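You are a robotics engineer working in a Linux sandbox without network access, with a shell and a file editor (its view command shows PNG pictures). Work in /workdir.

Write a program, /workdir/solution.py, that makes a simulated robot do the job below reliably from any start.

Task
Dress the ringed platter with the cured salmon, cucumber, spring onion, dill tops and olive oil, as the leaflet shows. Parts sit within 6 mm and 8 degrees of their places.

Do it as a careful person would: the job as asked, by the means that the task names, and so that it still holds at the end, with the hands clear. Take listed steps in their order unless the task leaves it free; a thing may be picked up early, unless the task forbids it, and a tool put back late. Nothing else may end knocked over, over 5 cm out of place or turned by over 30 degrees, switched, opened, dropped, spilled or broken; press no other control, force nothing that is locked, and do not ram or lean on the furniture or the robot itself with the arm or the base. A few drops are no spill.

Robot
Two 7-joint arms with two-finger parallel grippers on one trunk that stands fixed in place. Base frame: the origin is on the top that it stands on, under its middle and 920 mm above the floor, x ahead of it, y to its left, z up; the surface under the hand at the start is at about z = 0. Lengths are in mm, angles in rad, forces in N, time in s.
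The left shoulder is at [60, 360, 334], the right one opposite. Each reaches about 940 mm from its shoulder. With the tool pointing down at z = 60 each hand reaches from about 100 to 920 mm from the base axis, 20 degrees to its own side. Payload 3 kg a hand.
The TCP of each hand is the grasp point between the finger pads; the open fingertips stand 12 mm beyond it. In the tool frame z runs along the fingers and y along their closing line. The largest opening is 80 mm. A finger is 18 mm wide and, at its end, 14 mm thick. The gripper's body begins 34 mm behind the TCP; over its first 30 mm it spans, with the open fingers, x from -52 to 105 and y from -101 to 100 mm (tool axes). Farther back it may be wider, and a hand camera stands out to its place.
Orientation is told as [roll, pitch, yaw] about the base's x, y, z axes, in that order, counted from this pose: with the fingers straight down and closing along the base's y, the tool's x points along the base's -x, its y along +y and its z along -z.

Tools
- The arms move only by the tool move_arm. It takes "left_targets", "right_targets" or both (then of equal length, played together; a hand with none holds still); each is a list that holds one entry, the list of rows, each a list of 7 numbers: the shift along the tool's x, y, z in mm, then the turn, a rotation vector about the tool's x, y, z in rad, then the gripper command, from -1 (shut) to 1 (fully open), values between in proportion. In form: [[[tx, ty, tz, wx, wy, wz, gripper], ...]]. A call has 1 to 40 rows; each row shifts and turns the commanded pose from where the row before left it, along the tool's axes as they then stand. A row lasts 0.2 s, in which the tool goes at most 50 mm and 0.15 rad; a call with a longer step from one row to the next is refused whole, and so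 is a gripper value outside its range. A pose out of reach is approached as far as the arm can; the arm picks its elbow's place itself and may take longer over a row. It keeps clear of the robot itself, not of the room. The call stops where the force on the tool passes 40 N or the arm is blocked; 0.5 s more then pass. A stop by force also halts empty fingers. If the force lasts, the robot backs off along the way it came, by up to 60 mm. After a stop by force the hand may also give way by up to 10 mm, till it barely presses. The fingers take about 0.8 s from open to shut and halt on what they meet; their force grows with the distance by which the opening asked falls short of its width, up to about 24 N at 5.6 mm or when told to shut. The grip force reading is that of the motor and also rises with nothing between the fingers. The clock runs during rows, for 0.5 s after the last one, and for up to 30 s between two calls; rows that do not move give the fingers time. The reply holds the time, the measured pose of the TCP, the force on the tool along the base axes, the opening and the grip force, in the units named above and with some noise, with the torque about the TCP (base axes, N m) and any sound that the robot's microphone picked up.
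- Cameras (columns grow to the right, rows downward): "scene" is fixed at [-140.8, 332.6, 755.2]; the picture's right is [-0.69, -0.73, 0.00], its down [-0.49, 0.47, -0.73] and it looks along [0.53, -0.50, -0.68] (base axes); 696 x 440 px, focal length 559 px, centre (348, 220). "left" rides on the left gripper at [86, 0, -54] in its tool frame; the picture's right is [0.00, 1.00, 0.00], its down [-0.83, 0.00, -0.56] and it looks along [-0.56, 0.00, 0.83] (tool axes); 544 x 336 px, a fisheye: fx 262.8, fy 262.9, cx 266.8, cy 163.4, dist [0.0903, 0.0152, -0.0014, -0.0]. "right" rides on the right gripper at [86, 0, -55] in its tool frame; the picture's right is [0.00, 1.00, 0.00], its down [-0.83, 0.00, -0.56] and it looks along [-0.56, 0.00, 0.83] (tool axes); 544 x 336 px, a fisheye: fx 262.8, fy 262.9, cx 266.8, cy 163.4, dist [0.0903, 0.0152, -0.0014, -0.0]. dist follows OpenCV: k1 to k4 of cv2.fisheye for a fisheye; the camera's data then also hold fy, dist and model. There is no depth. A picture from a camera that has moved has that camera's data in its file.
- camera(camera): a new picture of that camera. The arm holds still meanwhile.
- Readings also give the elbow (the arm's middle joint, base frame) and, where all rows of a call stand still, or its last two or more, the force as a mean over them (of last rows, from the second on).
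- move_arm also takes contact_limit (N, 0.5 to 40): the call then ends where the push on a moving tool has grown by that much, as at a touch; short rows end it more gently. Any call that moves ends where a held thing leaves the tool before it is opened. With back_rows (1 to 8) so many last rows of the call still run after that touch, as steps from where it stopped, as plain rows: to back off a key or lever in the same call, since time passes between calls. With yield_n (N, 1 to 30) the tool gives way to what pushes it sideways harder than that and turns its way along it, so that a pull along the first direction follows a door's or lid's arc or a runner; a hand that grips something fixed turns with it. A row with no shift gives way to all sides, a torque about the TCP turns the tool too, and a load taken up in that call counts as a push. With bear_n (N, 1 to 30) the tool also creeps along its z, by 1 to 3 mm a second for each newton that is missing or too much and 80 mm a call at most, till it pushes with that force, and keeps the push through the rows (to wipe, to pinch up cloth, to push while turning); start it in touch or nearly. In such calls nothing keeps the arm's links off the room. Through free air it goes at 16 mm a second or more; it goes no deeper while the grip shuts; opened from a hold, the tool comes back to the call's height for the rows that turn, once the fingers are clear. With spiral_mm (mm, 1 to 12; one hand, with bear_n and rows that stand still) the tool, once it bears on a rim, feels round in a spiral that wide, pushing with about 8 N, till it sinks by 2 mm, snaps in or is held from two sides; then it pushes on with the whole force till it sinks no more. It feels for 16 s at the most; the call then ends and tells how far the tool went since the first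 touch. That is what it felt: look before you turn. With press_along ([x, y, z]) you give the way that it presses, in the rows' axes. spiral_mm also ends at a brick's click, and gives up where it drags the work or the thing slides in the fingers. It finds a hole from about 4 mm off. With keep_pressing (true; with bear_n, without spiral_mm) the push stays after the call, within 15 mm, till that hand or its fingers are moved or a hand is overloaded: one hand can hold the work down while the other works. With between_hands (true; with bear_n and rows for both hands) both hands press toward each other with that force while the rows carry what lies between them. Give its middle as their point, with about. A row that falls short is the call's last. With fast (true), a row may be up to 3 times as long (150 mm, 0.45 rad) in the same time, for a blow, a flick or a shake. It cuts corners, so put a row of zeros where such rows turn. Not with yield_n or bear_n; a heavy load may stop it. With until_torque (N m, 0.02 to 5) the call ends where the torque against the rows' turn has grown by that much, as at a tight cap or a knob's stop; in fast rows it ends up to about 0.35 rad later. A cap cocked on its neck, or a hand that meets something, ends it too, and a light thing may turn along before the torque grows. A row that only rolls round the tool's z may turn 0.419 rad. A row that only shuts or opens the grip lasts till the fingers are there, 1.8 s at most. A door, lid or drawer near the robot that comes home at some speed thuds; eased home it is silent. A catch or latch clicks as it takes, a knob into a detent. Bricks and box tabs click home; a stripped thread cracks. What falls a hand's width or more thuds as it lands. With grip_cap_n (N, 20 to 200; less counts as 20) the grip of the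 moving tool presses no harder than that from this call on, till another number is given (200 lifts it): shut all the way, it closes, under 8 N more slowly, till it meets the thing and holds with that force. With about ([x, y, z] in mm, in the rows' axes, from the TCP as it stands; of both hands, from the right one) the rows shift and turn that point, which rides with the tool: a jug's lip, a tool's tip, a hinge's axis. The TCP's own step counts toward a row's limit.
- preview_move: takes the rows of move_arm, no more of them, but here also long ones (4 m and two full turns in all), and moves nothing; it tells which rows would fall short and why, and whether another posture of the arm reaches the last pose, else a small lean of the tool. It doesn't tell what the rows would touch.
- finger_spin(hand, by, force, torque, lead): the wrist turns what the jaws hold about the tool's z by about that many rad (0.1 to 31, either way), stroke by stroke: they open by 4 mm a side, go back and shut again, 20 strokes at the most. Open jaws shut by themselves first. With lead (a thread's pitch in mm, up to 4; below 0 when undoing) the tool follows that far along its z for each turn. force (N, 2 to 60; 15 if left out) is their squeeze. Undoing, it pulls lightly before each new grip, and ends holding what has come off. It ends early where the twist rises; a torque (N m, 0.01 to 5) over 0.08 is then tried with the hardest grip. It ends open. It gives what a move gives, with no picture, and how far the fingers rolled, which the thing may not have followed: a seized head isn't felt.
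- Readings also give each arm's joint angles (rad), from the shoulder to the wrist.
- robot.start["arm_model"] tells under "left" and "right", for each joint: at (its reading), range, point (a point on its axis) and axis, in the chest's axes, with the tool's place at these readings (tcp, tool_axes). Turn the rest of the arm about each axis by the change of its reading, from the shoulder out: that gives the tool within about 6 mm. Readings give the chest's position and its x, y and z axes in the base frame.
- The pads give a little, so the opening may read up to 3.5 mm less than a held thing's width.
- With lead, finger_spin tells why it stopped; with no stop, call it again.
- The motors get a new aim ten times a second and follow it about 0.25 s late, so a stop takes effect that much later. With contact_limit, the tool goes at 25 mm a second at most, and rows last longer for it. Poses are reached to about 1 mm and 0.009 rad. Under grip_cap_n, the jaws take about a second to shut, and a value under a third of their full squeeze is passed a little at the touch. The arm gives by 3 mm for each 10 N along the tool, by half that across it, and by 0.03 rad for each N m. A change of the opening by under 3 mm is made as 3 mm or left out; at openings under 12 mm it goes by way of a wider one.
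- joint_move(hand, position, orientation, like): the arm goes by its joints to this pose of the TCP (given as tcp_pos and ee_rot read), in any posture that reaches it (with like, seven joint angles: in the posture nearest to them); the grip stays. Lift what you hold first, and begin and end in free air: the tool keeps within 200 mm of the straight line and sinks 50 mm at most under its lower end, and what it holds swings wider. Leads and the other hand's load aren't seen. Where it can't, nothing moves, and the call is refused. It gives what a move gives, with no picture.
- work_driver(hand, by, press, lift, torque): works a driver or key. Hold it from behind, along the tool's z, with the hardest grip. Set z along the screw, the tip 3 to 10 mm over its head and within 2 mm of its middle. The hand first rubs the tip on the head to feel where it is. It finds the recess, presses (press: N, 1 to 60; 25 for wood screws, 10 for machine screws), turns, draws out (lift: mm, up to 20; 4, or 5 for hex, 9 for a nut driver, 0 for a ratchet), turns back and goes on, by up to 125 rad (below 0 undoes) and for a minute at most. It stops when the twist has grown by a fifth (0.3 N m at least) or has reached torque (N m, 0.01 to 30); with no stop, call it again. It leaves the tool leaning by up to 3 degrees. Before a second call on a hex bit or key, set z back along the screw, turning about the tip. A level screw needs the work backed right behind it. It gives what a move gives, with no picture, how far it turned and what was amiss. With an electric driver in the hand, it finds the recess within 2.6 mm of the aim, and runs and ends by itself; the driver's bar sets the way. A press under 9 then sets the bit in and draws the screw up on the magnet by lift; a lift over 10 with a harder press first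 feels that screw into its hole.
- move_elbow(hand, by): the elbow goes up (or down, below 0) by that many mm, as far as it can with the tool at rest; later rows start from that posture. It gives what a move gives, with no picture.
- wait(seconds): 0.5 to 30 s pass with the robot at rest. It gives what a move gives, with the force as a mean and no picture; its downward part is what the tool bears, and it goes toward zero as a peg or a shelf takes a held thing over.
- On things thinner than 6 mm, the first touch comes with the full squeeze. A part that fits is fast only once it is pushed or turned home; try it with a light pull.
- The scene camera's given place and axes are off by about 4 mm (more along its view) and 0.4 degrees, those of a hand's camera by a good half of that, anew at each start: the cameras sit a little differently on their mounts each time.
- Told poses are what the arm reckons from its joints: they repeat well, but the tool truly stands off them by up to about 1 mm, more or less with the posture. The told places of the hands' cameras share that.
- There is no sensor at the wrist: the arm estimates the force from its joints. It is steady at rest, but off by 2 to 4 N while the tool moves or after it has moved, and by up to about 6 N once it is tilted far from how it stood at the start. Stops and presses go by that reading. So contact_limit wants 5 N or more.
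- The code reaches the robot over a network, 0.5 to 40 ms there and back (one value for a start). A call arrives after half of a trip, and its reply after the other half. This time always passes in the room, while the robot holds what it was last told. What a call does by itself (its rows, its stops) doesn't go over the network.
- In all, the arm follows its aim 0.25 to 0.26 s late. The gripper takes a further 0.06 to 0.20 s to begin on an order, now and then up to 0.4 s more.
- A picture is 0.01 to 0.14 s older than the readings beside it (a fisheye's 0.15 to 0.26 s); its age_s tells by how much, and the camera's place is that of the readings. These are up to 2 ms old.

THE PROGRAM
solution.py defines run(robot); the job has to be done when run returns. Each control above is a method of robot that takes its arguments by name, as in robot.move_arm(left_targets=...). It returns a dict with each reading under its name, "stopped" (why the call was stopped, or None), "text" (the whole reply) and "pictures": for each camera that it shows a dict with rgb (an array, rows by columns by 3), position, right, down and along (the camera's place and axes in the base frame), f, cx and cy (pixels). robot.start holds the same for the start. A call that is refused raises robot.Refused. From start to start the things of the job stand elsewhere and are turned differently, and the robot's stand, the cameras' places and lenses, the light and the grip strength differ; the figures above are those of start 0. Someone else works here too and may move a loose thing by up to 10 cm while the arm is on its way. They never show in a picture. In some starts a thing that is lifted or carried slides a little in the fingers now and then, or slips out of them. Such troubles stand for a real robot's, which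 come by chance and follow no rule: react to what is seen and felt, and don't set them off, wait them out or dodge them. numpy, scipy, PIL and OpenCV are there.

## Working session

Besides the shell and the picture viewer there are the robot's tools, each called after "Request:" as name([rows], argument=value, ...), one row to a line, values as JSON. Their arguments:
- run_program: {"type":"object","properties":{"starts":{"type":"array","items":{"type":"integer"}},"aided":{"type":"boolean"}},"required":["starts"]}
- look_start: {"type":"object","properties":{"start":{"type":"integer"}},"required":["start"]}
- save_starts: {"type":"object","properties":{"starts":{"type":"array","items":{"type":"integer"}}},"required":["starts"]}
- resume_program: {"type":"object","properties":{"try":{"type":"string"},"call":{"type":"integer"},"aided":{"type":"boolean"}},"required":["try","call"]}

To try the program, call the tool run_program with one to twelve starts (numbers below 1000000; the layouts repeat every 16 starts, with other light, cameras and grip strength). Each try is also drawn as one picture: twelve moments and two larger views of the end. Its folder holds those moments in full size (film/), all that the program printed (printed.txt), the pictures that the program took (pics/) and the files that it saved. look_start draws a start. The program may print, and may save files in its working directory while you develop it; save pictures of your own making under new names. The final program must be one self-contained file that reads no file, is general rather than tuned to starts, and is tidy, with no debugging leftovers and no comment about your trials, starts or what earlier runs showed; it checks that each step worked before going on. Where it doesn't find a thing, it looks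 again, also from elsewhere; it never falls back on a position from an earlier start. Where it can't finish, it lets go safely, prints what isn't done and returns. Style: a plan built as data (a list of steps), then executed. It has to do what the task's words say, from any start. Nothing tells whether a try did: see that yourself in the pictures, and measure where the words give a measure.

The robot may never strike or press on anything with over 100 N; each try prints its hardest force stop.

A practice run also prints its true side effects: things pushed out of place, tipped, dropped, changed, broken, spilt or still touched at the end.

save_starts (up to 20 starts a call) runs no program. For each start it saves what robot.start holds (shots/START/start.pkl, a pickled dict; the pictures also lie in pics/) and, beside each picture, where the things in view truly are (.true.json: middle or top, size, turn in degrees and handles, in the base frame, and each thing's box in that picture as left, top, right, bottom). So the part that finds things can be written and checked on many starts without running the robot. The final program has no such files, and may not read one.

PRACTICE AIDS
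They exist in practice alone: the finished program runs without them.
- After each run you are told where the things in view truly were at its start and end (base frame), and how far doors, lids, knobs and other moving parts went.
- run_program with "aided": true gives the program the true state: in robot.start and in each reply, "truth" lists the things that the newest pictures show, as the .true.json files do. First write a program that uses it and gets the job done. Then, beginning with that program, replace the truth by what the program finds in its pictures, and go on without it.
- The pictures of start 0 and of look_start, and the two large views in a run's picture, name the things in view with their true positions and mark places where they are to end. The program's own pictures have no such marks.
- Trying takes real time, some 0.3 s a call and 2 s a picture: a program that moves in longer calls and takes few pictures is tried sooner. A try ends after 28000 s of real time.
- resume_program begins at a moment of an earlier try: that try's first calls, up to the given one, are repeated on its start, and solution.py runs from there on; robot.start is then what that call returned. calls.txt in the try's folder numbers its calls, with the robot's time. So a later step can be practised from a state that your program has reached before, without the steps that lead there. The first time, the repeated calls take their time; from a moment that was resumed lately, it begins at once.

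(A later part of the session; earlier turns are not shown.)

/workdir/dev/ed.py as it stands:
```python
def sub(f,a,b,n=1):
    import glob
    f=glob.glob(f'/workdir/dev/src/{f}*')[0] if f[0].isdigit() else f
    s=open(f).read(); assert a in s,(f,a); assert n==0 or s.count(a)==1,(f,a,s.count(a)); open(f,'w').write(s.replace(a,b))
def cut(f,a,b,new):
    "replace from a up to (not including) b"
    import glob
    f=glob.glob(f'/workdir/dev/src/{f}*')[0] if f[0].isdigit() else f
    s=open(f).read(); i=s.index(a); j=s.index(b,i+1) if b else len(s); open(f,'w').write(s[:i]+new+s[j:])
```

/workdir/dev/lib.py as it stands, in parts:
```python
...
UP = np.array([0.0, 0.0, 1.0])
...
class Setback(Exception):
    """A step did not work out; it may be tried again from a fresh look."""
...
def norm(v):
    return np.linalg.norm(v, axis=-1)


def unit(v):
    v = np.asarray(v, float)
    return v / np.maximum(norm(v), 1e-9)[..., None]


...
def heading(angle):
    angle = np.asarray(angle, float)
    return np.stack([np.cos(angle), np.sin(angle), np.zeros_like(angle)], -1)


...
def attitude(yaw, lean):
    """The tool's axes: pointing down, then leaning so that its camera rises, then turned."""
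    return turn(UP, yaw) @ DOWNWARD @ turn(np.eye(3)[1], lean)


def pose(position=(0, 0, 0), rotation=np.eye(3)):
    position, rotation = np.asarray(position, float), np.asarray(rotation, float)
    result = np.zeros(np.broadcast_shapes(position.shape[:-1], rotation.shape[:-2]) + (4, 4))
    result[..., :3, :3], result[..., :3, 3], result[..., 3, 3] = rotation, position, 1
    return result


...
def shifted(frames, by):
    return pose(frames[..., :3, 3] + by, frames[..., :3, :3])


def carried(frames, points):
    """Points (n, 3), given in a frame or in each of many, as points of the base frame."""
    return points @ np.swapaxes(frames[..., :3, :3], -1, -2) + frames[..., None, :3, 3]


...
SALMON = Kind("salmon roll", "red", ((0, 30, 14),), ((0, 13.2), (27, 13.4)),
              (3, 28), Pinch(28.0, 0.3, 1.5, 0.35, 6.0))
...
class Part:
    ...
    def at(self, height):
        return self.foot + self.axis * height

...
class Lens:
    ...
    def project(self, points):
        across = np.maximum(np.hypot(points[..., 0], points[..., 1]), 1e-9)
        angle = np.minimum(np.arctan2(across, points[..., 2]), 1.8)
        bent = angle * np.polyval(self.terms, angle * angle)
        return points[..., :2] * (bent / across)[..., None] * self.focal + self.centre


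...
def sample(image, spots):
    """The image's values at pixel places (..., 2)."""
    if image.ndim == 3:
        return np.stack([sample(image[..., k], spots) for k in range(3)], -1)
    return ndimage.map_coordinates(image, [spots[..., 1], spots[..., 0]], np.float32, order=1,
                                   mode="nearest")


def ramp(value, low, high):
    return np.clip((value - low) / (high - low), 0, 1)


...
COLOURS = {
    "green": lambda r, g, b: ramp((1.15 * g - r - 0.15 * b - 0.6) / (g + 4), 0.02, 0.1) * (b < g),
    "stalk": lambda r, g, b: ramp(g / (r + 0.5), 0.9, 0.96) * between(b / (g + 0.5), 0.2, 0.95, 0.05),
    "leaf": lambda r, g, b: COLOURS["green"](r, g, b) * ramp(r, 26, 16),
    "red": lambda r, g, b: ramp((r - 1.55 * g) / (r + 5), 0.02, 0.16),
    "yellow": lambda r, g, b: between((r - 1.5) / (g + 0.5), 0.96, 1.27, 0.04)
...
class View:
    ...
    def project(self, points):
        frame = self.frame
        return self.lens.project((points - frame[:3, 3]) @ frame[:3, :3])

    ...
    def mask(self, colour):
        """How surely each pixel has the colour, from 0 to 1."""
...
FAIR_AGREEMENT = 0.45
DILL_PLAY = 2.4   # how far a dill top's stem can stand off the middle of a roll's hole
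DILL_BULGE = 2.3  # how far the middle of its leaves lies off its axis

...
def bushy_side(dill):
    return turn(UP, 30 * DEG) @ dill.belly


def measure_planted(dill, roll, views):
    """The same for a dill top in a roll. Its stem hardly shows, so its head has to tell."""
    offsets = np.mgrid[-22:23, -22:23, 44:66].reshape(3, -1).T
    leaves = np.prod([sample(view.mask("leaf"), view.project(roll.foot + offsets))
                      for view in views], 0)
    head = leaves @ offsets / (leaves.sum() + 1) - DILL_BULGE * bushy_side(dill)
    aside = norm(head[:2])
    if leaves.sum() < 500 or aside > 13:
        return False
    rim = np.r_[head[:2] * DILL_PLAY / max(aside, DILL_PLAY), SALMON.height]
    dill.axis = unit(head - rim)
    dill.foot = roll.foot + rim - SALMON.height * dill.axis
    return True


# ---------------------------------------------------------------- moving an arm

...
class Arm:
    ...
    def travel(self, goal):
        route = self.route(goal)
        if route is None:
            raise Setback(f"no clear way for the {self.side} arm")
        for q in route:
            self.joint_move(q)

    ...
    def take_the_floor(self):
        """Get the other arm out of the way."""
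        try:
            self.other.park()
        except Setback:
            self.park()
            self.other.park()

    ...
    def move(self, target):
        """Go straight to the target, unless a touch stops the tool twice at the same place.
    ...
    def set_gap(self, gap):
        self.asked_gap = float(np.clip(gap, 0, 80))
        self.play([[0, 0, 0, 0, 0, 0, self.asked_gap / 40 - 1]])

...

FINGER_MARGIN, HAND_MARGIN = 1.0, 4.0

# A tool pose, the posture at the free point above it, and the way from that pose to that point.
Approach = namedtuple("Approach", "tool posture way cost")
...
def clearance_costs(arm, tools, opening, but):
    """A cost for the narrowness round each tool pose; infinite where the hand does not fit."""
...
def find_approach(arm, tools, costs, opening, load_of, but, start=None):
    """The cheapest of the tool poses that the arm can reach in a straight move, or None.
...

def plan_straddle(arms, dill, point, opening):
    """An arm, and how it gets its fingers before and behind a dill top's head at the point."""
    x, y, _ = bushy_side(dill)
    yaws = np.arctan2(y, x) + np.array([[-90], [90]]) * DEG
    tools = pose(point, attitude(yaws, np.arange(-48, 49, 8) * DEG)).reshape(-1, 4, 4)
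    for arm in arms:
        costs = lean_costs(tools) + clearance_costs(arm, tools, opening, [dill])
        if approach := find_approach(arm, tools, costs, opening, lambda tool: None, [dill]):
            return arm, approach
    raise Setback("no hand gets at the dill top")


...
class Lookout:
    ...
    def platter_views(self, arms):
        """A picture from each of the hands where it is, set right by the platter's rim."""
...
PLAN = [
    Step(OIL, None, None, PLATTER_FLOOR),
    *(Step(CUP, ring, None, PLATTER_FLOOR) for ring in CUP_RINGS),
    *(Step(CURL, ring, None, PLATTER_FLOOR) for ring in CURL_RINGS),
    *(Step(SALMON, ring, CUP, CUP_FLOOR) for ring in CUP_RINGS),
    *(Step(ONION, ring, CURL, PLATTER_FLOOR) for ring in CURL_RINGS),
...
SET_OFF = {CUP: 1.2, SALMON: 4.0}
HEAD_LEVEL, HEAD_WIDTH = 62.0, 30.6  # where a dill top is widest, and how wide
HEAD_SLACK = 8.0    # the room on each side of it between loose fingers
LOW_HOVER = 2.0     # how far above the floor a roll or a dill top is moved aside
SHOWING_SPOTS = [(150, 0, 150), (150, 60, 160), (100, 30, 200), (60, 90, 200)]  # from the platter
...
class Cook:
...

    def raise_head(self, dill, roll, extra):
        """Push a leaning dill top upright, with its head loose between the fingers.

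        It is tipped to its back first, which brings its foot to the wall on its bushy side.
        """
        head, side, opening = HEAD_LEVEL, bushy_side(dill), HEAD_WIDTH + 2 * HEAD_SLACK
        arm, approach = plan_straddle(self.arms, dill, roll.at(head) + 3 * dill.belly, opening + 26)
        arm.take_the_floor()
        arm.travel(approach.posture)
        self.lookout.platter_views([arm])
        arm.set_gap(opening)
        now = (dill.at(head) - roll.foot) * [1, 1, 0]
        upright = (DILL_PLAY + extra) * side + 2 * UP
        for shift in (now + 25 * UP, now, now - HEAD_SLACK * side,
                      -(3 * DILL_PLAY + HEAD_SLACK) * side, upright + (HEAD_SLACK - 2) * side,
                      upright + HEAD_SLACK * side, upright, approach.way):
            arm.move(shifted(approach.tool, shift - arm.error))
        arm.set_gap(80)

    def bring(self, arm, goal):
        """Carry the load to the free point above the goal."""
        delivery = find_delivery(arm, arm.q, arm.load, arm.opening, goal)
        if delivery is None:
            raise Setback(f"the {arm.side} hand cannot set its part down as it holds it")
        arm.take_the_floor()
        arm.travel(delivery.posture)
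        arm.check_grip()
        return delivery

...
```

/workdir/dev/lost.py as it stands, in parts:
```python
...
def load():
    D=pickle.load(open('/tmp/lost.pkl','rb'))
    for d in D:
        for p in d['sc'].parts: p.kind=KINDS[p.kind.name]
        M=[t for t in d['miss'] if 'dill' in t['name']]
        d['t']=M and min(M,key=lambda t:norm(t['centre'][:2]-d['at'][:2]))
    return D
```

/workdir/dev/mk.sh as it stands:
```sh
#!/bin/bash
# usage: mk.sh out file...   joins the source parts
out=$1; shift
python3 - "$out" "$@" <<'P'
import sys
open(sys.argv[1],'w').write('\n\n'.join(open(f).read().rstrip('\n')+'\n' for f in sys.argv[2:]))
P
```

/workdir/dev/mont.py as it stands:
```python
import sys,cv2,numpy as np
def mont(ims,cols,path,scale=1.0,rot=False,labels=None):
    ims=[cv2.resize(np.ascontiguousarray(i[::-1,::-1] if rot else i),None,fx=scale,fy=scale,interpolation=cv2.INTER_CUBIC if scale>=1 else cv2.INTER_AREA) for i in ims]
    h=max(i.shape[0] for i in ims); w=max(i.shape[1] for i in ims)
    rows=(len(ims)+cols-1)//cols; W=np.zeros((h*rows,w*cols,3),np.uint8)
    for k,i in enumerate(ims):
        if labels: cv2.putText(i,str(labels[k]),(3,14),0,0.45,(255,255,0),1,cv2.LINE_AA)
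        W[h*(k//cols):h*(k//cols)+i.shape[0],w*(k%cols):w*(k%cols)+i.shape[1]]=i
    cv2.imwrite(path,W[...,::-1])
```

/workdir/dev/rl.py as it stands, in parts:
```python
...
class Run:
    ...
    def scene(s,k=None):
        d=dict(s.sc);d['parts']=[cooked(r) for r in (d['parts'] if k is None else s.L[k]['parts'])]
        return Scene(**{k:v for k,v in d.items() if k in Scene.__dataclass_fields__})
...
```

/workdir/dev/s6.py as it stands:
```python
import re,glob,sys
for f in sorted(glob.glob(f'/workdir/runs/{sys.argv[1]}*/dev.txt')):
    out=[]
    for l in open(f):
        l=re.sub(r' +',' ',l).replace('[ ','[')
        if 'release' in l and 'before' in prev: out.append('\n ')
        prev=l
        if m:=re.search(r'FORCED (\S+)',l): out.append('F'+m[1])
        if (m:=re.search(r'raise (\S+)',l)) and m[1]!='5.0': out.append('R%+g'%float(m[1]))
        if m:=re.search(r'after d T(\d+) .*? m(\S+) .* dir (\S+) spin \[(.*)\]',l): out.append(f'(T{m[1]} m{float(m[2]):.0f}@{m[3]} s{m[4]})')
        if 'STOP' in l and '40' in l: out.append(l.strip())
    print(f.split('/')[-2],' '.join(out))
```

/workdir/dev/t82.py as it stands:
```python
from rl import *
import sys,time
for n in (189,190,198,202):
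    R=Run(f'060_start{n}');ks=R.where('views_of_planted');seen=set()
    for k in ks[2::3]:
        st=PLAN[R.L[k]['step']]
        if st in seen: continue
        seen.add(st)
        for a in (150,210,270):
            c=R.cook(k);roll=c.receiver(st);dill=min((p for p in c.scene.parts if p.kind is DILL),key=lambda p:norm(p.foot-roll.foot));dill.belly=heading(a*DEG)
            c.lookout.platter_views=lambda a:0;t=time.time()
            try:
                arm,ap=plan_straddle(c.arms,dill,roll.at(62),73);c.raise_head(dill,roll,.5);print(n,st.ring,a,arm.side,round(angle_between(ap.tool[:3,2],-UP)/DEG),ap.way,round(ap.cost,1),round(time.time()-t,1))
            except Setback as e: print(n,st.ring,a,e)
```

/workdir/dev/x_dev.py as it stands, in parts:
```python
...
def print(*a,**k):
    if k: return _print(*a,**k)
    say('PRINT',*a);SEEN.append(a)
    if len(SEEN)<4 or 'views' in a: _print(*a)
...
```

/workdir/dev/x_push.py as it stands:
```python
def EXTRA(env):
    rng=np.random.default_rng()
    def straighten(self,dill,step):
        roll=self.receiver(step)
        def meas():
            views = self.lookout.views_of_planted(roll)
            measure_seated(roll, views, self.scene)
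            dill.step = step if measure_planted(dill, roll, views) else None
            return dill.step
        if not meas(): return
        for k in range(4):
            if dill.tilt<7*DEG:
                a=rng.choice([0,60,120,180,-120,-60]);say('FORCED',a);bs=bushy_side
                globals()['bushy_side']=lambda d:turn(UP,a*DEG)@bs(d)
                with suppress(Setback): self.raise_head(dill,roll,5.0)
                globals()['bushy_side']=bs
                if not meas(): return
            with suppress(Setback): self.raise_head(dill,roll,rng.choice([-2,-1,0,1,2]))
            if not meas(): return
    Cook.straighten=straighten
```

View /workdir/v/a.png

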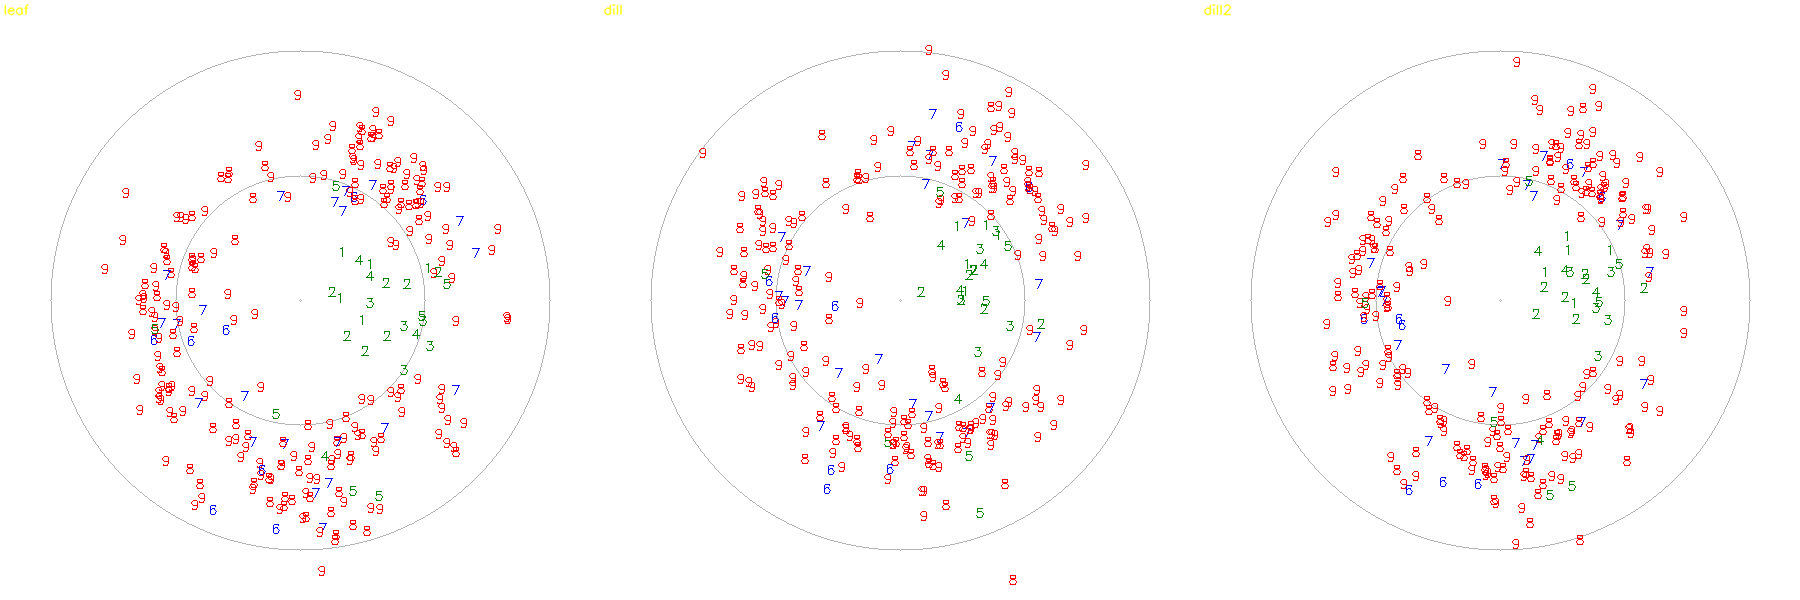

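```bash
cd /workdir/dev; export OMP_NUM_THREADS=1; cat > t84.py <<'E'
from rl import *
import sys
for d in sorted(glob.glob(f'/workdir/runs/{sys.argv[1]}_*'))[:int(sys.argv[2])]:
    R=Run(d.split('/')[-1]);sc=R.scene()
    for ring in (0,2,4):
        o=carried(sc.platter,(68*heading(ring*np.pi/3))[None])[0];s='';last=None
        for k,e in enumerate(R.L):
            T=[t for t in e['truth'] if 'dill' in t['name'] and norm((np.array(t['centre'])-o)[:2])<15 and t['centre'][2]<56]
            if 'raise_head' in e['tag'] or 'nudge' in e['tag']: s+=' ' if PLAN[e['step']].ring==ring else ''
            elif T: s+=str(min(T[0]['tilt'],9))
        print(d[-3:],ring,s)
E
python3 t84.py 061 4; python3 t84.py 058 12
```

```text
205 0 555 555 666 777 777 88888888888888888888888888888888888888888888888888888888888888888888888888888
205 2 333 999 999 999 999 999 8888888888888888888888888888888888888888888
205 4 777 999 888 999 999 999 999 444444
207 0 222 999 888 999 999 999 999999999999999999999999999999999999999999999999999999999999999999999999999
207 2 222 999 777 888 888 88888888888888888888888888888888888888888888
207 4 222 999 999 999 999 999 888888
209 0 777 999 888 999 888 999 888 999 88888888888888888888888888888888888888888888888888888888888888888888888888888
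209 2 444 999 888 888 888 8888888888888888888888888888888888888888888888
209 4 444 999 888 999 999 888 777 999 999999
211 0 222 999 999 888 888 9999999999999999999999999999999999999999999999999999999999999999999999999
211 2 222 888 888 777 777 888888888888888888888888888888888888888888
211 4 111 999 999 999 999 999999
163 0 77777777777777777777777777777777777777777777777
163 2 1111111111111111111111111111
163 4 444444444
164 0 1111111111111111111111111111111111111111111111111111111
164 2 88888888888888888888888888888888
164 4 777777777
165 0 555555555555555555555555555555555555555555555555555555555555
165 2 77777777777777777777777777777
165 4 777777777
166 0 22222222222222222222222222222222222222222222222
166 2 2222222222222222222222222222
166 4 222222222
168 0 222222222222222222222222222222222222222222222222222
168 2 2222222222222222222333333333
168 4 222222222
169 0 444444444444444444444444444444444444444444444444444
169 2 3333333333333333333444444444
169 4 555555555
170 0 777777777777777777777777777777777777777777777777777
170 2 55555555555555555555555555555555
170 4 222222222
171 0 8888888888888888888888888888888888888888888888888888888
171 2 22222222222222222222222333333333
171 4 333333333
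172 0 66666666666666666666666666666666666666666666666
172 2 1111111111111111111222222222
172 4 444444444
173 0 11111111111111111111111111111111111111111111111
173 2 5555555555555555555555555555
173 4 555555555
174 0 4444444444444444444444444444444444444444444444444444444444444444444444
174 2 111111111111111111111111111111111111111111222222222
174 4 999999999
183 0 66666666666666666666666666666666666666666666666666666666666666666666666666666666666666666666666666666666666666666666
183 2 4444444444444444444444444444444444444444444444444444444444444444444444444
183 4 
```

```bash
cd /workdir/dev; export OMP_NUM_THREADS=1; cat > e.py <<'E'
from ed import *
cut('70','def plan_straddle',None,'''def plan_fork(arms, dill, point):
    """An arm, and how it points its fingers down at the point, abreast to a dill top's bushy side."""
    x, y, _ = side = bushy_side(dill)
    tools = pose(point, attitude(np.arctan2(y, x) + np.array([0, np.pi]), 0))
    for arm in arms:
        costs = sum(clearance_costs(arm, shifted(tools, shift * side), FORK_GAP, [dill])
                    for shift in (-35, 35))
        if approach := find_approach(arm, tools, costs, FORK_GAP, lambda tool: None, [dill]):
            return arm, approach
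    raise Setback("no hand gets at the dill top")
''')
sub('70','FINGER_MARGIN, HAND_MARGIN = 1.0, 4.0\n','FINGER_MARGIN, HAND_MARGIN = 1.0, 4.0\nFORK_GAP = 16.0  # the opening at which the edges of both fingers cradle a dill top\'s head\n')
cut('85','    def raise_head(','    def bring(','''    def raise_head(self, dill, roll, extra):
        """Push a leaning dill top upright, its head cradled by the edges of both fingers.

        It is tipped to its back first, which brings its foot to the wall on its bushy side.
        """
        arm, approach = plan_fork(self.arms, dill, roll.at(HEAD_LEVEL) + 3 * dill.belly)
        arm.take_the_floor()
        arm.travel(approach.posture)
        self.lookout.platter_views([arm])
        arm.set_gap(FORK_GAP)
        side = bushy_side(dill)
        back, upright = -3.5 * DILL_PLAY * side, (DILL_PLAY + extra) * side + 2 * UP
        for start, end, way in ((dill.at(HEAD_LEVEL) - roll.at(HEAD_LEVEL), back, -side),
                                (back, upright, side)):
            before, after = start - 7 * way, end - 7 * way
            for shift in (before + 30 * UP, before, start, end - 2 * way, end, after, after + 30 * UP):
                arm.move(shifted(approach.tool, shift - FORK_REACH * way - arm.error))
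        arm.move(shifted(approach.tool, approach.way))
        arm.set_gap(80)

''')
cut('85','HEAD_LEVEL, HEAD_WIDTH','LOW_HOVER = 2.0 ','''HEAD_LEVEL = 60.0   # how high up a dill top is widest
FORK_REACH = 22.0   # how far the middle of its head is from fingers that cradle it
''')
sub('40','''"leaf": lambda r, g, b: COLOURS["green"](r, g, b) * ramp(r, 26, 16),''','''"leaf": lambda r, g, b: ramp((g - 1.6 * r + 0.45 * b) / (g + 3), -0.02, 0.12) * (b < 0.9 * g)
    * ramp(r, 40, 25),''')
sub('54','DILL_BULGE = 2.3','DILL_BULGE = 0.5')
E
python3 e.py; ./mk.sh lib.py src/*.py; sed -i 's/plan_straddle(c.arms,dill,roll.at(62),73)/plan_fork(c.arms,dill,roll.at(60))/; s/(150,210,270)/(120,150,180,210,240)/; s/print(n,st.ring,a,arm.side.*/print(n,st.ring,a,arm.side,round(ap.cost,1),end=" | ")/' t82.py; python3 t82.py
cat > t85.py <<'E'
from rl import *
H,D=pickle.load(open('/tmp/H.pkl','rb'));T=np.array([d['td']['tilt'] for d in D])
for c in H:
    h=np.array(H[c])[:,:2]
    for ctr in ((.5,0),(1.5,0),(2,.3),(2.5,.3)):
        r=norm(h-ctr);print(c,ctr,'bad',np.sort(r[T>=8])[[0,1,2,4,8,16,32]],'good',np.sort(r[(T<=5)&(h[:,0]>1)&(abs(h[:,1])<4)])[-8:])
E
python3 t85.py
```

```text
189 0 120 right 0.0 | 189 0 150 right 0.0 | 189 0 180 right 0.0 | 189 0 210 right 0.0 | 189 0 240 right 0.0 | 189 2 120 right 0.3 | 189 2 150 right 0.2 | 189 2 180 right 0.3 | 189 2 210 right 0.2 | 189 2 240 right 0.2 | 189 4 120 right 0.7 | joint limit
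joint limit
joint limit
joint limit
joint limit
joint limit
joint limit
joint limit
joint limit
joint limit
joint limit
joint limit
joint limit
joint limit
joint limit
189 4 150 right 0.9 | 189 4 180 right 0.7 | 189 4 210 right 0.9 | 189 4 240 right 0.6 | 190 0 120 right 0.0 | 190 0 150 right 0.0 | 190 0 180 right 0.0 | 190 0 210 right 0.0 | 190 0 240 right 0.0 | 190 2 120 right 0.5 | 190 2 150 right 0.5 | 190 2 180 right 0.5 | 190 2 210 right 0.5 | 190 2 240 right 0.5 | 190 4 120 right 0.9 | 190 4 150 right 0.9 | 190 4 180 right 0.9 | 190 4 210 right 0.9 | 190 4 240 right 0.9 | 198 0 120 right 0.5 | 198 0 150 right 0.5 | 198 0 180 right 0.5 | 198 0 210 right 0.5 | 198 0 240 right 0.5 | 198 2 120 right 0.9 | 198 2 150 right 0.9 | 198 2 180 right 0.8 | 198 2 210 right 0.9 | 198 2 240 left 0.0 | 198 4 120 right 1.0 | 198 4 150 right 0.9 | 198 4 180 right 0.9 | 198 4 210 right 0.9 | 198 4 240 right 0.8 | 202 0 120 right 0.0 | 202 0 150 right 0.0 | 202 0 180 right 0.0 | 202 0 210 right 0.0 | 202 0 240 right 0.0 | 202 2 120 right 0.2 | 202 2 150 right 0.2 | 202 2 180 right 0.2 | 202 2 210 right 0.2 | 202 2 240 right 0.2 | 202 4 120 right 0.6 | 202 4 150 right 0.7 | joint limit
joint limit
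joint limit
joint limit
joint limit
joint limit
joint limit
joint limit
joint limit
joint limit
joint limit
joint limit
joint limit
joint limit
joint limit
joint limit
joint limit
202 4 180 left 0.0 | 202 4 210 right 0.9 | 202 4 240 right 0.6 | leaf (0.5, 0) bad [2.4 3.3 3.4 3.9 4.3 4.8 5. ] good [4.4 4.4 4.5 4.6 4.8 5.  5.1 5.4]
leaf (1.5, 0) bad [3.1 3.2 3.4 4.  4.2 4.4 4.9] good [3.4 3.4 3.5 3.8 3.9 4.1 4.2 4.4]
leaf (2, 0.3) bad [2.6 2.6 3.4 3.7 3.8 4.2 4.6] good [3.  3.1 3.1 3.2 3.6 3.8 3.9 3.9]
leaf (2.5, 0.3) bad [2.3 2.3 2.9 3.4 3.6 4.  4.4] good [2.5 2.7 2.7 2.8 3.1 3.4 3.5 3.5]
dill (0.5, 0) bad [2.1 2.9 3.2 3.4 3.7 4.4 4.9] good [3.4 4.  4.2 4.3 4.3 4.4 4.4 5.2]
dill (1.5, 0) bad [2.8 3.1 3.1 3.4 3.6 4.1 4.9] good [3.  3.1 3.5 3.5 3.5 3.6 4.  4.2]
dill (2, 0.3) bad [3.  3.1 3.2 3.5 3.6 4.  4.7] good [2.7 2.7 3.  3.  3.  3.  3.8 4.3]
dill (2.5, 0.3) bad [2.6 2.9 3.1 3.3 3.6 3.9 4.7] good [2.5 2.6 2.6 2.7 2.8 2.8 3.4 4.3]
dill2 (0.5, 0) bad [2.6 3.1 3.8 4.1 4.3 4.7 5.1] good [3.4 3.5 3.9 4.1 4.1 4.3 4.5 5.3]
dill2 (1.5, 0) bad [3.6 3.6 3.6 3.7 4.  4.6 4.9] good [2.5 2.8 2.9 3.1 3.3 3.5 3.5 4.3]
dill2 (2, 0.3) bad [3.2 3.4 3.6 3.7 4.  4.3 4.6] good [2.  2.3 2.5 2.5 2.9 3.  3.2 3.7]
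dill2 (2.5, 0.3) bad [3.1 3.2 3.4 3.5 3.7 4.1 4.5] good [1.9 2.1 2.1 2.2 2.5 2.5 2.9 3.3]
```

```bash
cd /workdir/dev; export OMP_NUM_THREADS=1; cat > e.py <<'E'
from ed import *
cut('70','def plan_fork',None,'''def plan_fork(arms, dill, point):
    """An arm, and how it gets to the point with its fingers abreast to a dill top's bushy side."""
    x, y, _ = side = bushy_side(dill)
    tools, options = pose(point, attitude(np.arctan2(y, x) + np.array([0, np.pi]), 0)), []
    for arm in arms:
        costs = sum(clearance_costs(arm, shifted(tools, shift * side), FORK_GAP, [dill])
                    for shift in (-35, 35))
        if approach := find_approach(arm, tools, costs, FORK_GAP, lambda tool: None, [dill]):
            options.append((arm, approach))
    if not options:
        raise Setback("no hand gets at the dill top")
    return min(options, key=lambda option: option[1].cost)
''')
sub('54','DILL_BULGE = 0.5  # how far the middle of its leaves lies off its axis\n','')
sub('54','DILL_PLAY = 2.4   #','DILL_PLAY = 2.4  #')
cut('54','def measure_planted',None,'''def measure_planted(dill, roll, views):
    """The same for a dill top in a roll.

    Its stem hardly shows, so its lean is reckoned from where the stem should rest to its head.
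    """
    offsets = np.mgrid[-22:23, -22:23, 44:66].reshape(3, -1).T
    leaves = np.prod([sample(view.mask("leaf"), view.project(roll.foot + offsets))
                      for view in views], 0)
    head = leaves @ offsets / (leaves.sum() + 1)
    if leaves.sum() < 300 or norm(head[:2]) > 13:
        return False
    rest = DILL_PLAY * bushy_side(dill) + SALMON.height * UP
    dill.axis = unit(head - rest)
    dill.foot = roll.foot + rest - SALMON.height * dill.axis
    return True
''')
sub('x_push.py','rng.choice([-2,-1,0,1,2])','rng.choice([-2,-.5,1,2.5])')
sub('x_push.py','roll,5.0)','roll,7.0)')
sub('s6.py',"'5.0'","'7.0'")
E
python3 e.py; ./mk.sh lib.py src/*.py; python3 t82.py | tr '\n' ' '; cat > t86.py <<'E'
from rl import *
D=pickle.load(open('/tmp/p061.pkl','rb'))+pickle.load(open('/tmp/p060.pkl','rb'))
offsets = np.mgrid[-22:23, -22:23, 44:66].reshape(3, -1).T
S=[]
for d in D[::3]:
    S.append(np.prod([sample(view.mask('leaf'), view.project(d['roll'].foot + offsets)) for view in d['vs']], 0).sum())
    for v in d['vs']: v.masks.clear()
print(np.sort(S).round())
E
python3 t86.py; ./mk.sh ../solution.py src/*.py x_dev.py x_push.py
```

```text
189 0 120 right 0.0 | 189 0 150 right 0.0 | 189 0 180 right 0.0 | 189 0 210 right 0.0 | 189 0 240 right 0.0 | 189 2 120 left 0.1 | 189 2 150 left 0.0 | 189 2 180 left 0.1 | 189 2 210 left 0.0 | 189 2 240 left 0.0 | 189 4 120 left 0.0 | 189 4 150 left 0.0 | 189 4 180 left 0.0 | 189 4 210 left 0.0 | 189 4 240 left 0.0 | 190 0 120 left 0.0 | 190 0 150 left 0.0 | 190 0 180 left 0.0 | 190 0 210 left 0.0 | 190 0 240 left 0.0 | 190 2 120 left 0.0 | 190 2 150 left 0.0 | 190 2 180 left 0.0 | 190 2 210 left 0.0 | 190 2 240 left 0.0 | 190 4 120 left 0.0 | 190 4 150 left 0.0 | 190 4 180 left 0.0 | 190 4 210 left 0.0 | 190 4 240 left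 0.0 | 198 0 120 left 0.0 | 198 0 150 left 0.0 | 198 0 180 left 0.0 | 198 0 210 left 0.0 | 198 0 240 left 0.0 | 198 2 120 left 0.0 | 198 2 150 left 0.0 | 198 2 180 left 0.0 | 198 2 210 left 0.0 | 198 2 240 left 0.0 | 198 4 120 right 1.0 | 198 4 150 right 0.9 | 198 4 180 right 0.9 | 198 4 210 right 0.9 | 198 4 240 right 0.8 | 202 0 120 right 0.0 | 202 0 150 right 0.0 | 202 0 180 right 0.0 | 202 0 210 right 0.0 | 202 0 240 right 0.0 | 202 2 120 left 0.1 | 202 2 150 left 0.0 | 202 2 180 left 0.0 | 202 2 210 left 0.0 | 202 2 240 left 0.0 | 202 4 120 left 0.0 | 202 4 150 left 0.0 | 202 4 180 left 0.0 | 202 4 210 left 0.0 | 202 4 240 left 0.0 | [ 801.  840.  874.  957.  967.  968.  986.  991. 1065. 1090. 1099. 1115. 1183. 1192. 1224. 1243. 1244. 1294. 1326. 1327. 1332. 1340. 1341. 1366. 1371. 1381. 1389. 1395. 1421. 1424. 1447. 1448. 1453.
 1456. 1465. 1478. 1533. 1569. 1580. 1588. 1590. 1598. 1599. 1603. 1607. 1633. 1645. 1648. 1667. 1667. 1732. 1736. 1766. 1771. 1797. 1798. 1808. 1846. 1846. 1856. 1894. 1899. 1926. 1927. 1964. 1993.
 2016. 2032. 2048. 2059. 2076. 2107. 2143. 2160. 2180. 2183. 2279. 2293. 2297. 2309. 2357. 2384. 2396. 2398. 2426. 2432. 2551. 2583. 2738. 2796. 3038.]
```

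Request:
run_program(starts=[205,207,209,211,213,214], aided=true)

```text
start 205: the program ran to its end; ended at 2592 s after 1906 calls; force stops 0; side effects: none; picture: runs/062_start205/film.png
truly, at the start (base frame, mm): ringed platter middle [350.0, -120.0, 7.0], turned -90.0 degrees; cucumber cup middle [212.0, 159.0, 21.0], turned -90.0 degrees; salmon roll middle [183.0, -313.0, 23.0], turned -119.0 degrees; dill top middle [596.0, 86.0, 6.0], turned 79.0 degrees; cucumber ribbon curl middle [420.0, 134.0, 14.0], turned 51.0 degrees; spring onion brush middle [495.0, 138.0, 37.0], turned -90.0 degrees; cucumber cup middle [212.0, 95.0, 21.0], turned -65.0 degrees; salmon roll middle [426.0, -305.0, 15.0], turned 102.0 degrees; dill top middle [339.0, 148.0, 6.0], turned 43.0 degrees; cucumber ribbon curl middle [394.0, 53.0, 14.0], turned -173.0 degrees; spring onion brush middle [495.0, 74.0, 37.0], turned -90.0 degrees; cucumber cup middle [189.0, -72.0, 13.0], turned -80.0 degrees; salmon roll middle [512.0, -102.0, 15.0], turned 33.0 degrees; dill top middle [612.0, 193.0, 6.0], turned 138.0 degrees; cucumber ribbon curl middle [320.0, 43.0, 18.0], turned -99.0 degrees; spring onion brush middle [495.0, 10.0, 37.0], turned -90.0 degrees
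truly, at the end (base frame, mm): ringed platter middle [350.0, -120.0, 7.0], turned -90.0 degrees; cucumber cup middle [318.0, -179.0, 22.0], turned -134.0 degrees; salmon roll middle [317.0, -179.0, 33.0], turned -176.0 degrees; dill top middle [415.0, -118.0, 54.0], turned 175.0 degrees; cucumber ribbon curl middle [384.0, -179.0, 23.0], turned 34.0 degrees; spring onion brush middle [384.0, -179.0, 41.0], turned -92.0 degrees; cucumber cup middle [318.0, -62.0, 22.0], turned -71.0 degrees; salmon roll middle [318.0, -63.0, 33.0], turned 149.0 degrees; dill top middle [315.0, -66.0, 54.0], turned -149.0 degrees; cucumber ribbon curl middle [384.0, -62.0, 23.0], turned -176.0 degrees; spring onion brush middle [281.0, -120.0, 41.0], turned -89.0 degrees; cucumber cup middle [421.0, -120.0, 22.0], turned -141.0 degrees; salmon roll middle [420.0, -120.0, 33.0], turned 55.0 degrees; dill top middle [314.0, -181.0, 54.0], turned -164.0 degrees; cucumber ribbon curl middle [281.0, -120.0, 23.0], turned -100.0 degrees; spring onion brush middle [384.0, -62.0, 41.0], turned -78.0 degrees
truly, parts that move: top end island unit drawer slides from 0 (shut) to 475 (open) mm: 0 at the start, 0 to 0 on the way, 0 at the end
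299 views 2755 s

start 207: the program ran to its end; ended at 2578 s after 1901 calls; force stops 0; side effects: none; picture: runs/062_start207/film.png
truly, at the start (base frame, mm): ringed platter middle [350.0, -120.0, 7.0], turned -90.0 degrees; cucumber cup middle [212.0, 159.0, 21.0], turned -90.0 degrees; salmon roll middle [489.0, -283.0, 15.0], turned -1.0 degrees; dill top middle [593.0, 116.0, 6.0], turned 75.0 degrees; cucumber ribbon curl middle [280.0, 130.0, 22.0], turned -177.0 degrees; spring onion brush middle [498.0, 138.0, 37.0], turned -89.0 degrees; cucumber cup middle [386.0, 153.0, 13.0], turned 90.0 degrees; salmon roll middle [260.0, -343.0, 23.0], turned -169.0 degrees; dill top middle [397.0, 70.0, 6.0], turned 69.0 degrees; cucumber ribbon curl middle [180.0, -173.0, 14.0], turned 61.0 degrees; spring onion brush middle [499.0, 74.0, 37.0], turned -89.0 degrees; cucumber cup middle [187.0, 45.0, 21.0], turned 44.0 degrees; salmon roll middle [444.0, -300.0, 15.0], turned 175.0 degrees; dill top middle [525.0, -221.0, 6.0], turned -118.0 degrees; cucumber ribbon curl middle [312.0, 47.0, 20.0], turned -11.0 degrees; spring onion brush middle [501.0, 10.0, 37.0], turned -89.0 degrees
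truly, at the end (base frame, mm): ringed platter middle [350.0, -120.0, 7.0], turned -90.0 degrees; cucumber cup middle [319.0, -179.0, 22.0], turned -133.0 degrees; salmon roll middle [420.0, -119.0, 33.0], turned 32.0 degrees; dill top middle [318.0, -176.0, 54.0], turned 100.0 degrees; cucumber ribbon curl middle [383.0, -178.0, 23.0], turned 117.0 degrees; spring onion brush middle [383.0, -178.0, 41.0], turned -96.0 degrees; cucumber cup middle [420.0, -118.0, 22.0], turned 26.0 degrees; salmon roll middle [319.0, -179.0, 33.0], turned 89.0 degrees; dill top middle [316.0, -64.0, 54.0], turned -135.0 degrees; cucumber ribbon curl middle [282.0, -119.0, 23.0], turned -102.0 degrees; spring onion brush middle [282.0, -118.0, 41.0], turned -99.0 degrees; cucumber cup middle [318.0, -60.0, 22.0], turned -52.0 degrees; salmon roll middle [318.0, -61.0, 33.0], turned -151.0 degrees; dill top middle [415.0, -115.0, 53.0], turned 177.0 degrees; cucumber ribbon curl middle [384.0, -62.0, 23.0], turned 53.0 degrees; spring onion brush middle [384.0, -63.0, 41.0], turned -98.0 degrees
the olive oil dish on the middle ring: the right arm stopped (right hand): the held thing left the tool; the commanded pose is now the measured one
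290 views 2700 s

start 209: the program ran to its end; ended at 2414 s after 1817 calls; force stops 0; side effects: none; picture: runs/062_start209/film.png
truly, at the start (base frame, mm): ringed platter middle [350.0, -120.0, 7.0], turned -90.0 degrees; cucumber cup middle [175.0, -95.0, 13.0], turned -100.0 degrees; salmon roll middle [248.0, -438.0, 15.0], turned 76.0 degrees; dill top middle [548.0, 189.0, 6.0], turned 168.0 degrees; cucumber ribbon curl middle [273.0, 159.0, 22.0], turned -90.0 degrees; spring onion brush middle [495.0, 138.0, 37.0], turned -90.0 degrees; cucumber cup middle [190.0, 149.0, 21.0], turned -101.0 degrees; salmon roll middle [203.0, -200.0, 15.0], turned -179.0 degrees; dill top middle [393.0, 139.0, 6.0], turned 6.0 degrees; cucumber ribbon curl middle [337.0, 94.0, 14.0], turned -174.0 degrees; spring onion brush middle [495.0, 74.0, 37.0], turned -90.0 degrees; cucumber cup middle [420.0, 41.0, 13.0], turned -56.0 degrees; salmon roll middle [242.0, -323.0, 23.0], turned -83.0 degrees; dill top middle [512.0, -203.0, 6.0], turned -102.0 degrees; cucumber ribbon curl middle [378.0, -281.0, 22.0], turned 80.0 degrees; spring onion brush middle [495.0, 10.0, 37.0], turned -90.0 degrees
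truly, at the end (base frame, mm): ringed platter middle [350.0, -120.0, 7.0], turned -90.0 degrees; cucumber cup middle [318.0, -60.0, 22.0], turned 47.0 degrees; salmon roll middle [317.0, -178.0, 33.0], turned 102.0 degrees; dill top middle [314.0, -174.0, 53.0], turned 156.0 degrees; cucumber ribbon curl middle [385.0, -180.0, 23.0], turned -114.0 degrees; spring onion brush middle [384.0, -180.0, 41.0], turned -95.0 degrees; cucumber cup middle [319.0, -178.0, 22.0], turned -160.0 degrees; salmon roll middle [419.0, -120.0, 33.0], turned -151.0 degrees; dill top middle [315.0, -63.0, 54.0], turned -150.0 degrees; cucumber ribbon curl middle [383.0, -61.0, 23.0], turned -134.0 degrees; spring onion brush middle [281.0, -119.0, 41.0], turned -102.0 degrees; cucumber cup middle [420.0, -119.0, 22.0], turned -62.0 degrees; salmon roll middle [317.0, -61.0, 33.0], turned 26.0 degrees; dill top middle [418.0, -122.0, 54.0], turned -136.0 degrees; cucumber ribbon curl middle [281.0, -120.0, 23.0], turned 62.0 degrees; spring onion brush middle [382.0, -61.0, 41.0], turned -93.0 degrees
the olive oil dish on the middle ring: the olive oil dish is not where it was
280 views 2556 s

start 211: the program ran to its end; ended at 2296 s after 1735 calls; force stops 0; side effects: none; picture: runs/062_start211/film.png
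truly, at the start (base frame, mm): ringed platter middle [346.0, -125.0, 7.0], turned -90.0 degrees; cucumber cup middle [424.0, 61.0, 13.0], turned 153.0 degrees; salmon roll middle [481.0, -317.0, 15.0], turned -171.0 degrees; dill top middle [588.0, 167.0, 6.0], turned -166.0 degrees; cucumber ribbon curl middle [432.0, 153.0, 14.0], turned -95.0 degrees; spring onion brush middle [495.0, 138.0, 37.0], turned -90.0 degrees; cucumber cup middle [212.0, 95.0, 21.0], turned -65.0 degrees; salmon roll middle [235.0, -407.0, 23.0], turned 20.0 degrees; dill top middle [359.0, 98.0, 6.0], turned -152.0 degrees; cucumber ribbon curl middle [313.0, 158.0, 19.0], turned -178.0 degrees; spring onion brush middle [495.0, 74.0, 37.0], turned -90.0 degrees; cucumber cup middle [212.0, 31.0, 21.0], turned -40.0 degrees; salmon roll middle [316.0, -367.0, 23.0], turned -130.0 degrees; dill top middle [356.0, 30.0, 6.0], turned -147.0 degrees; cucumber ribbon curl middle [175.0, -90.0, 14.0], turned -85.0 degrees; spring onion brush middle [495.0, 10.0, 37.0], turned -90.0 degrees
truly, at the end (base frame, mm): ringed platter middle [346.0, -125.0, 7.0], turned -90.0 degrees; cucumber cup middle [416.0, -124.0, 22.0], turned 175.0 degrees; salmon roll middle [415.0, -124.0, 33.0], turned -140.0 degrees; dill top middle [311.0, -185.0, 54.0], turned -166.0 degrees; cucumber ribbon curl middle [381.0, -183.0, 23.0], turned -108.0 degrees; spring onion brush middle [381.0, -183.0, 41.0], turned -115.0 degrees; cucumber cup middle [316.0, -184.0, 22.0], turned -93.0 degrees; salmon roll middle [315.0, -184.0, 33.0], turned 52.0 degrees; dill top middle [313.0, -67.0, 54.0], turned -142.0 degrees; cucumber ribbon curl middle [278.0, -125.0, 23.0], turned 104.0 degrees; spring onion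 brush middle [279.0, -125.0, 41.0], turned -83.0 degrees; cucumber cup middle [314.0, -65.0, 22.0], turned -18.0 degrees; salmon roll middle [314.0, -66.0, 33.0], turned -82.0 degrees; dill top middle [411.0, -119.0, 53.0], turned -167.0 degrees; cucumber ribbon curl middle [380.0, -65.0, 23.0], turned -49.0 degrees; spring onion brush middle [380.0, -66.0, 41.0], turned -103.0 degrees
the olive oil dish on the middle ring: the olive oil dish is not where it was
276 views 2482 s

start 213: the program ran to its end; ended at 2350 s after 1776 calls; force stops 0; side effects: none; picture: runs/062_start213/film.png
truly, at the start (base frame, mm): ringed platter middle [350.0, -120.0, 7.0], turned -90.0 degrees; cucumber cup middle [363.0, 144.0, 13.0], turned 175.0 degrees; salmon roll middle [179.0, -99.0, 15.0], turned 8.0 degrees; dill top middle [428.0, 150.0, 6.0], turned -105.0 degrees; cucumber ribbon curl middle [409.0, 71.0, 14.0], turned 41.0 degrees; spring onion brush middle [495.0, 138.0, 37.0], turned -90.0 degrees; cucumber cup middle [191.0, 129.0, 21.0], turned 127.0 degrees; salmon roll middle [176.0, -186.0, 15.0], turned -40.0 degrees; dill top middle [591.0, 118.0, 6.0], turned 120.0 degrees; cucumber ribbon curl middle [273.0, 95.0, 22.0], turned -20.0 degrees; spring onion brush middle [495.0, 74.0, 37.0], turned -90.0 degrees; cucumber cup middle [212.0, 31.0, 21.0], turned -40.0 degrees; salmon roll middle [514.0, -208.0, 15.0], turned 169.0 degrees; dill top middle [443.0, -309.0, 6.0], turned -94.0 degrees; cucumber ribbon curl middle [273.0, 31.0, 22.0], turned 50.0 degrees; spring onion brush middle [495.0, 10.0, 37.0], turned -90.0 degrees
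truly, at the end (base frame, mm): ringed platter middle [350.0, -120.0, 7.0], turned -90.0 degrees; cucumber cup middle [318.0, -62.0, 22.0], turned -156.0 degrees; salmon roll middle [317.0, -63.0, 33.0], turned 38.0 degrees; dill top middle [314.0, -66.0, 54.0], turned -139.0 degrees; cucumber ribbon curl middle [385.0, -61.0, 23.0], turned 78.0 degrees; spring onion brush middle [383.0, -179.0, 41.0], turned -77.0 degrees; cucumber cup middle [319.0, -180.0, 22.0], turned 67.0 degrees; salmon roll middle [319.0, -179.0, 33.0], turned -34.0 degrees; dill top middle [315.0, -174.0, 53.0], turned 169.0 degrees; cucumber ribbon curl middle [383.0, -179.0, 23.0], turned -42.0 degrees; spring onion brush middle [282.0, -120.0, 41.0], turned -102.0 degrees; cucumber cup middle [421.0, -120.0, 22.0], turned -61.0 degrees; salmon roll middle [421.0, -119.0, 33.0], turned 176.0 degrees; dill top middle [417.0, -118.0, 54.0], turned 176.0 degrees; cucumber ribbon curl middle [282.0, -120.0, 23.0], turned -5.0 degrees; spring onion brush middle [385.0, -60.0, 41.0], turned -80.0 degrees
272 views 2500 s

start 214: the program ran to its end; ended at 2321 s after 1739 calls; force stops 0; side effects: none; picture: runs/062_start214/film.png
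truly, at the start (base frame, mm): ringed platter middle [350.0, -320.0, 7.0], turned -90.0 degrees; cucumber cup middle [193.0, -296.0, 13.0], turned -80.0 degrees; salmon roll middle [304.0, -565.0, 23.0], turned 128.0 degrees; dill top middle [425.0, -144.0, 6.0], turned -48.0 degrees; cucumber ribbon curl middle [357.0, -138.0, 14.0], turned -79.0 degrees; spring onion brush middle [509.0, -48.0, 37.0], turned -89.0 degrees; salmon roll middle [186.0, -406.0, 15.0], turned -117.0 degrees; dill top middle [433.0, -51.0, 6.0], turned 95.0 degrees; cucumber ribbon curl middle [342.0, -58.0, 14.0], turned 106.0 degrees; spring onion brush middle [510.0, -112.0, 37.0], turned -89.0 degrees; cucumber cup middle [174.0, -162.0, 20.0], turned -74.0 degrees; salmon roll middle [495.0, -596.0, 15.0], turned -75.0 degrees; dill top middle [527.0, -269.0, 6.0], turned 154.0 degrees; cucumber ribbon curl middle [273.0, -169.0, 22.0], turned 50.0 degrees; spring onion brush middle [511.0, -176.0, 37.0], turned -89.0 degrees; olive oil dish middle [468.0, -498.0, 14.0], turned -144.0 degrees
truly, at the end (base frame, mm): ringed platter middle [350.0, -320.0, 7.0], turned -90.0 degrees; cucumber cup middle [319.0, -379.0, 22.0], turned -118.0 degrees; salmon roll middle [319.0, -262.0, 33.0], turned -169.0 degrees; dill top middle [312.0, -262.0, 53.0], turned -127.0 degrees; cucumber ribbon curl middle [384.0, -261.0, 23.0], turned -110.0 degrees; spring onion brush middle [384.0, -380.0, 41.0], turned -117.0 degrees; cucumber cup middle [318.0, -262.0, 22.0], turned 108.0 degrees; salmon roll middle [420.0, -319.0, 33.0], turned -51.0 degrees; dill top middle [316.0, -373.0, 53.0], turned 169.0 degrees; cucumber ribbon curl middle [383.0, -379.0, 23.0], turned 69.0 degrees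; spring onion brush middle [281.0, -320.0, 41.0], turned -131.0 degrees; cucumber cup middle [420.0, -319.0, 22.0], turned -66.0 degrees; salmon roll middle [319.0, -379.0, 33.0], turned 151.0 degrees; dill top middle [417.0, -321.0, 54.0], turned -157.0 degrees; cucumber ribbon curl middle [282.0, -320.0, 23.0], turned 5.0 degrees; spring onion brush middle [384.0, -262.0, 41.0], turned -108.0 degrees
the cucumber cup on ring 1: the right arm refused a move: it found no way there; nothing moved
the cucumber cup on ring 5: the right arm refused a move: it found no way there; nothing moved
271 views 2502 s
```

```bash
cd /workdir/dev; python3 s6.py 062
```

```text
062_start205 
  (T3 m5@80 s0) F180 (T9 m12@80 s-6) R-2 (T8 m11@79 s-6) R-2 (T8 m10@69 s-6) R+1 (T8 m10@55 s-6) R+2.5 (T9 m10@64 s-6) 
  (T1 m1@-35 s-1) F120 (T5 m15@132 s0) R+2.5 (T9 m11@52 s-4) R+1 (T9 m10@58 s-5) R-2 (T8 m16@106 s-7) R+2.5 (T9 m13@77 s-9) 
  (T1 m2@148 s0) F180 (T7 m4@47 s-4) R+2.5 (T9 m11@62 s-5) R-0.5 (T7 m9@84 s-4) R-2 (T8 m13@124 s-2) R+1 (T9 m12@99 s-5)
062_start207 
  (T2 m4@-7 s-1) F-60 (T8 m10@-87 s-17) R-0.5 (T8 m8@-35 s-12) R+2.5 (T9 m9@3 s-3) R-0.5 (T8 m8@-23 s-5) R-0.5 (T8 m9@-23 s-4) 
  (T2 m6@-4 s0) F0 (T9 m12@25 s-9) R+1 (T9 m16@76 s-6) R+2.5 (T8 m15@66 s-6) R-0.5 (T8 m14@85 s-5) R+1 (T7 m14@79 s-6) 
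  (T7 m16@168 s-2) R-2 (T8 m9@153 s-4) R-0.5 (T8 m6@131 s-8) F180 (T9 m16@174 s-23) R+1 (T6 m3@129 s-23) F60 (T9 m5@52 s-55) R+1 (T9 m8@-16 s-61)
062_start209 
  (T4 m7@-13 s-1) F0 (T9 m13@-5 s-4) R+1 (T7 m8@57 s-5) R-0.5 (T7 m8@39 s-5) R+1 (T8 m8@74 s-6) R+1 (T8 m8@75 s-7) 
  (T5 m7@46 s-1) F180 (T7 m15@80 s-5) R-2 (T8 m9@62 s-7) R+2.5 (T8 m11@53 s-7) R-2 (T8 m13@96 s-10) R-0.5 (T8 m14@91 s-11) 
  (T6 m7@-63 s-1) F60 (T9 m8@40 s10) R-2 (T7 m10@98 s5) R-2 (T8 m9@121 s4) R+1 (T9 m6@86 s-1) F-120 (T8 m20@-96 s-6) R+2.5 (T9 m12@-64 s-5)
062_start211 
  (T3 m4@17 s-1) F-60 (T9 m16@-79 s-9) R+2.5 (T9 m13@-42 s1) R+1 (T9 m14@-82 s3) R+2.5 (T9 m14@-34 s9) R+1 (T9 m13@-68 s12) 
  (T3 m4@5 s-1) F120 (T4 m12@123 s-3) R+1 (T5 m9@77 s-2) R-0.5 (T5 m13@90 s-3) R+1 (T6 m13@78 s-3) R-2 (T8 m15@111 s-3) 
  (T4 m6@23 s5) F0 (T9 m9@12 s-19) R-0.5 (T6 m11@96 s-10) R+2.5 (T8 m11@75 s-10) R+1 (T9 m9@96 s-10) R+1 (T9 m13@81 s-10)
062_start213 
  (T4 m7@1 s-1) R-0.5 (T4 m8@81 s-1) R+1 (T5 m8@49 s-2) R+1 (T6 m9@63 s-2) R-0.5 (T7 m8@48 s-4) 
  (T2 m1@-142 s-1) F-60 (T9 m13@-93 s-18) R+2.5 (T8 m8@-3 s1) R+1 (T8 m8@57 s-6) R-2 (T7 m7@56 s-6) F60 (T8 m10@49 s9) R-0.5 (T6 m6@70 s1) 
  (T2 m2@-86 s-1) F-120 (T9 m20@-111 s-6) R-2 (T8 m14@-78 s-3) R-0.5 (T9 m14@-81 s2) R-0.5 (T9 m14@-75 s6) R+1 (T9 m11@-51 s8)
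062_start214 
  (T2 m6@48 s0) F180 (T7 m17@126 s-3) R+2.5 (T8 m15@66 s-6) R-0.5 (T9 m18@89 s-4) R+2.5 (T8 m15@72 s-6) R+2.5 (T8 m14@70 s-8) 
  (T3 m8@78 s0) R+1 (T9 m7@-36 s6) R-2 (T9 m12@-80 s5) R-0.5 (T9 m14@-81 s8) R+1 (T9 m10@-66 s13) 
  (T8 m17@-80 s0) R-2 (T8 m18@-80 s4) R-0.5 (T9 m17@-79 s8) R+2.5 (T9 m14@-51 s15) R-0.5 (T8 m17@-77 s9)
```

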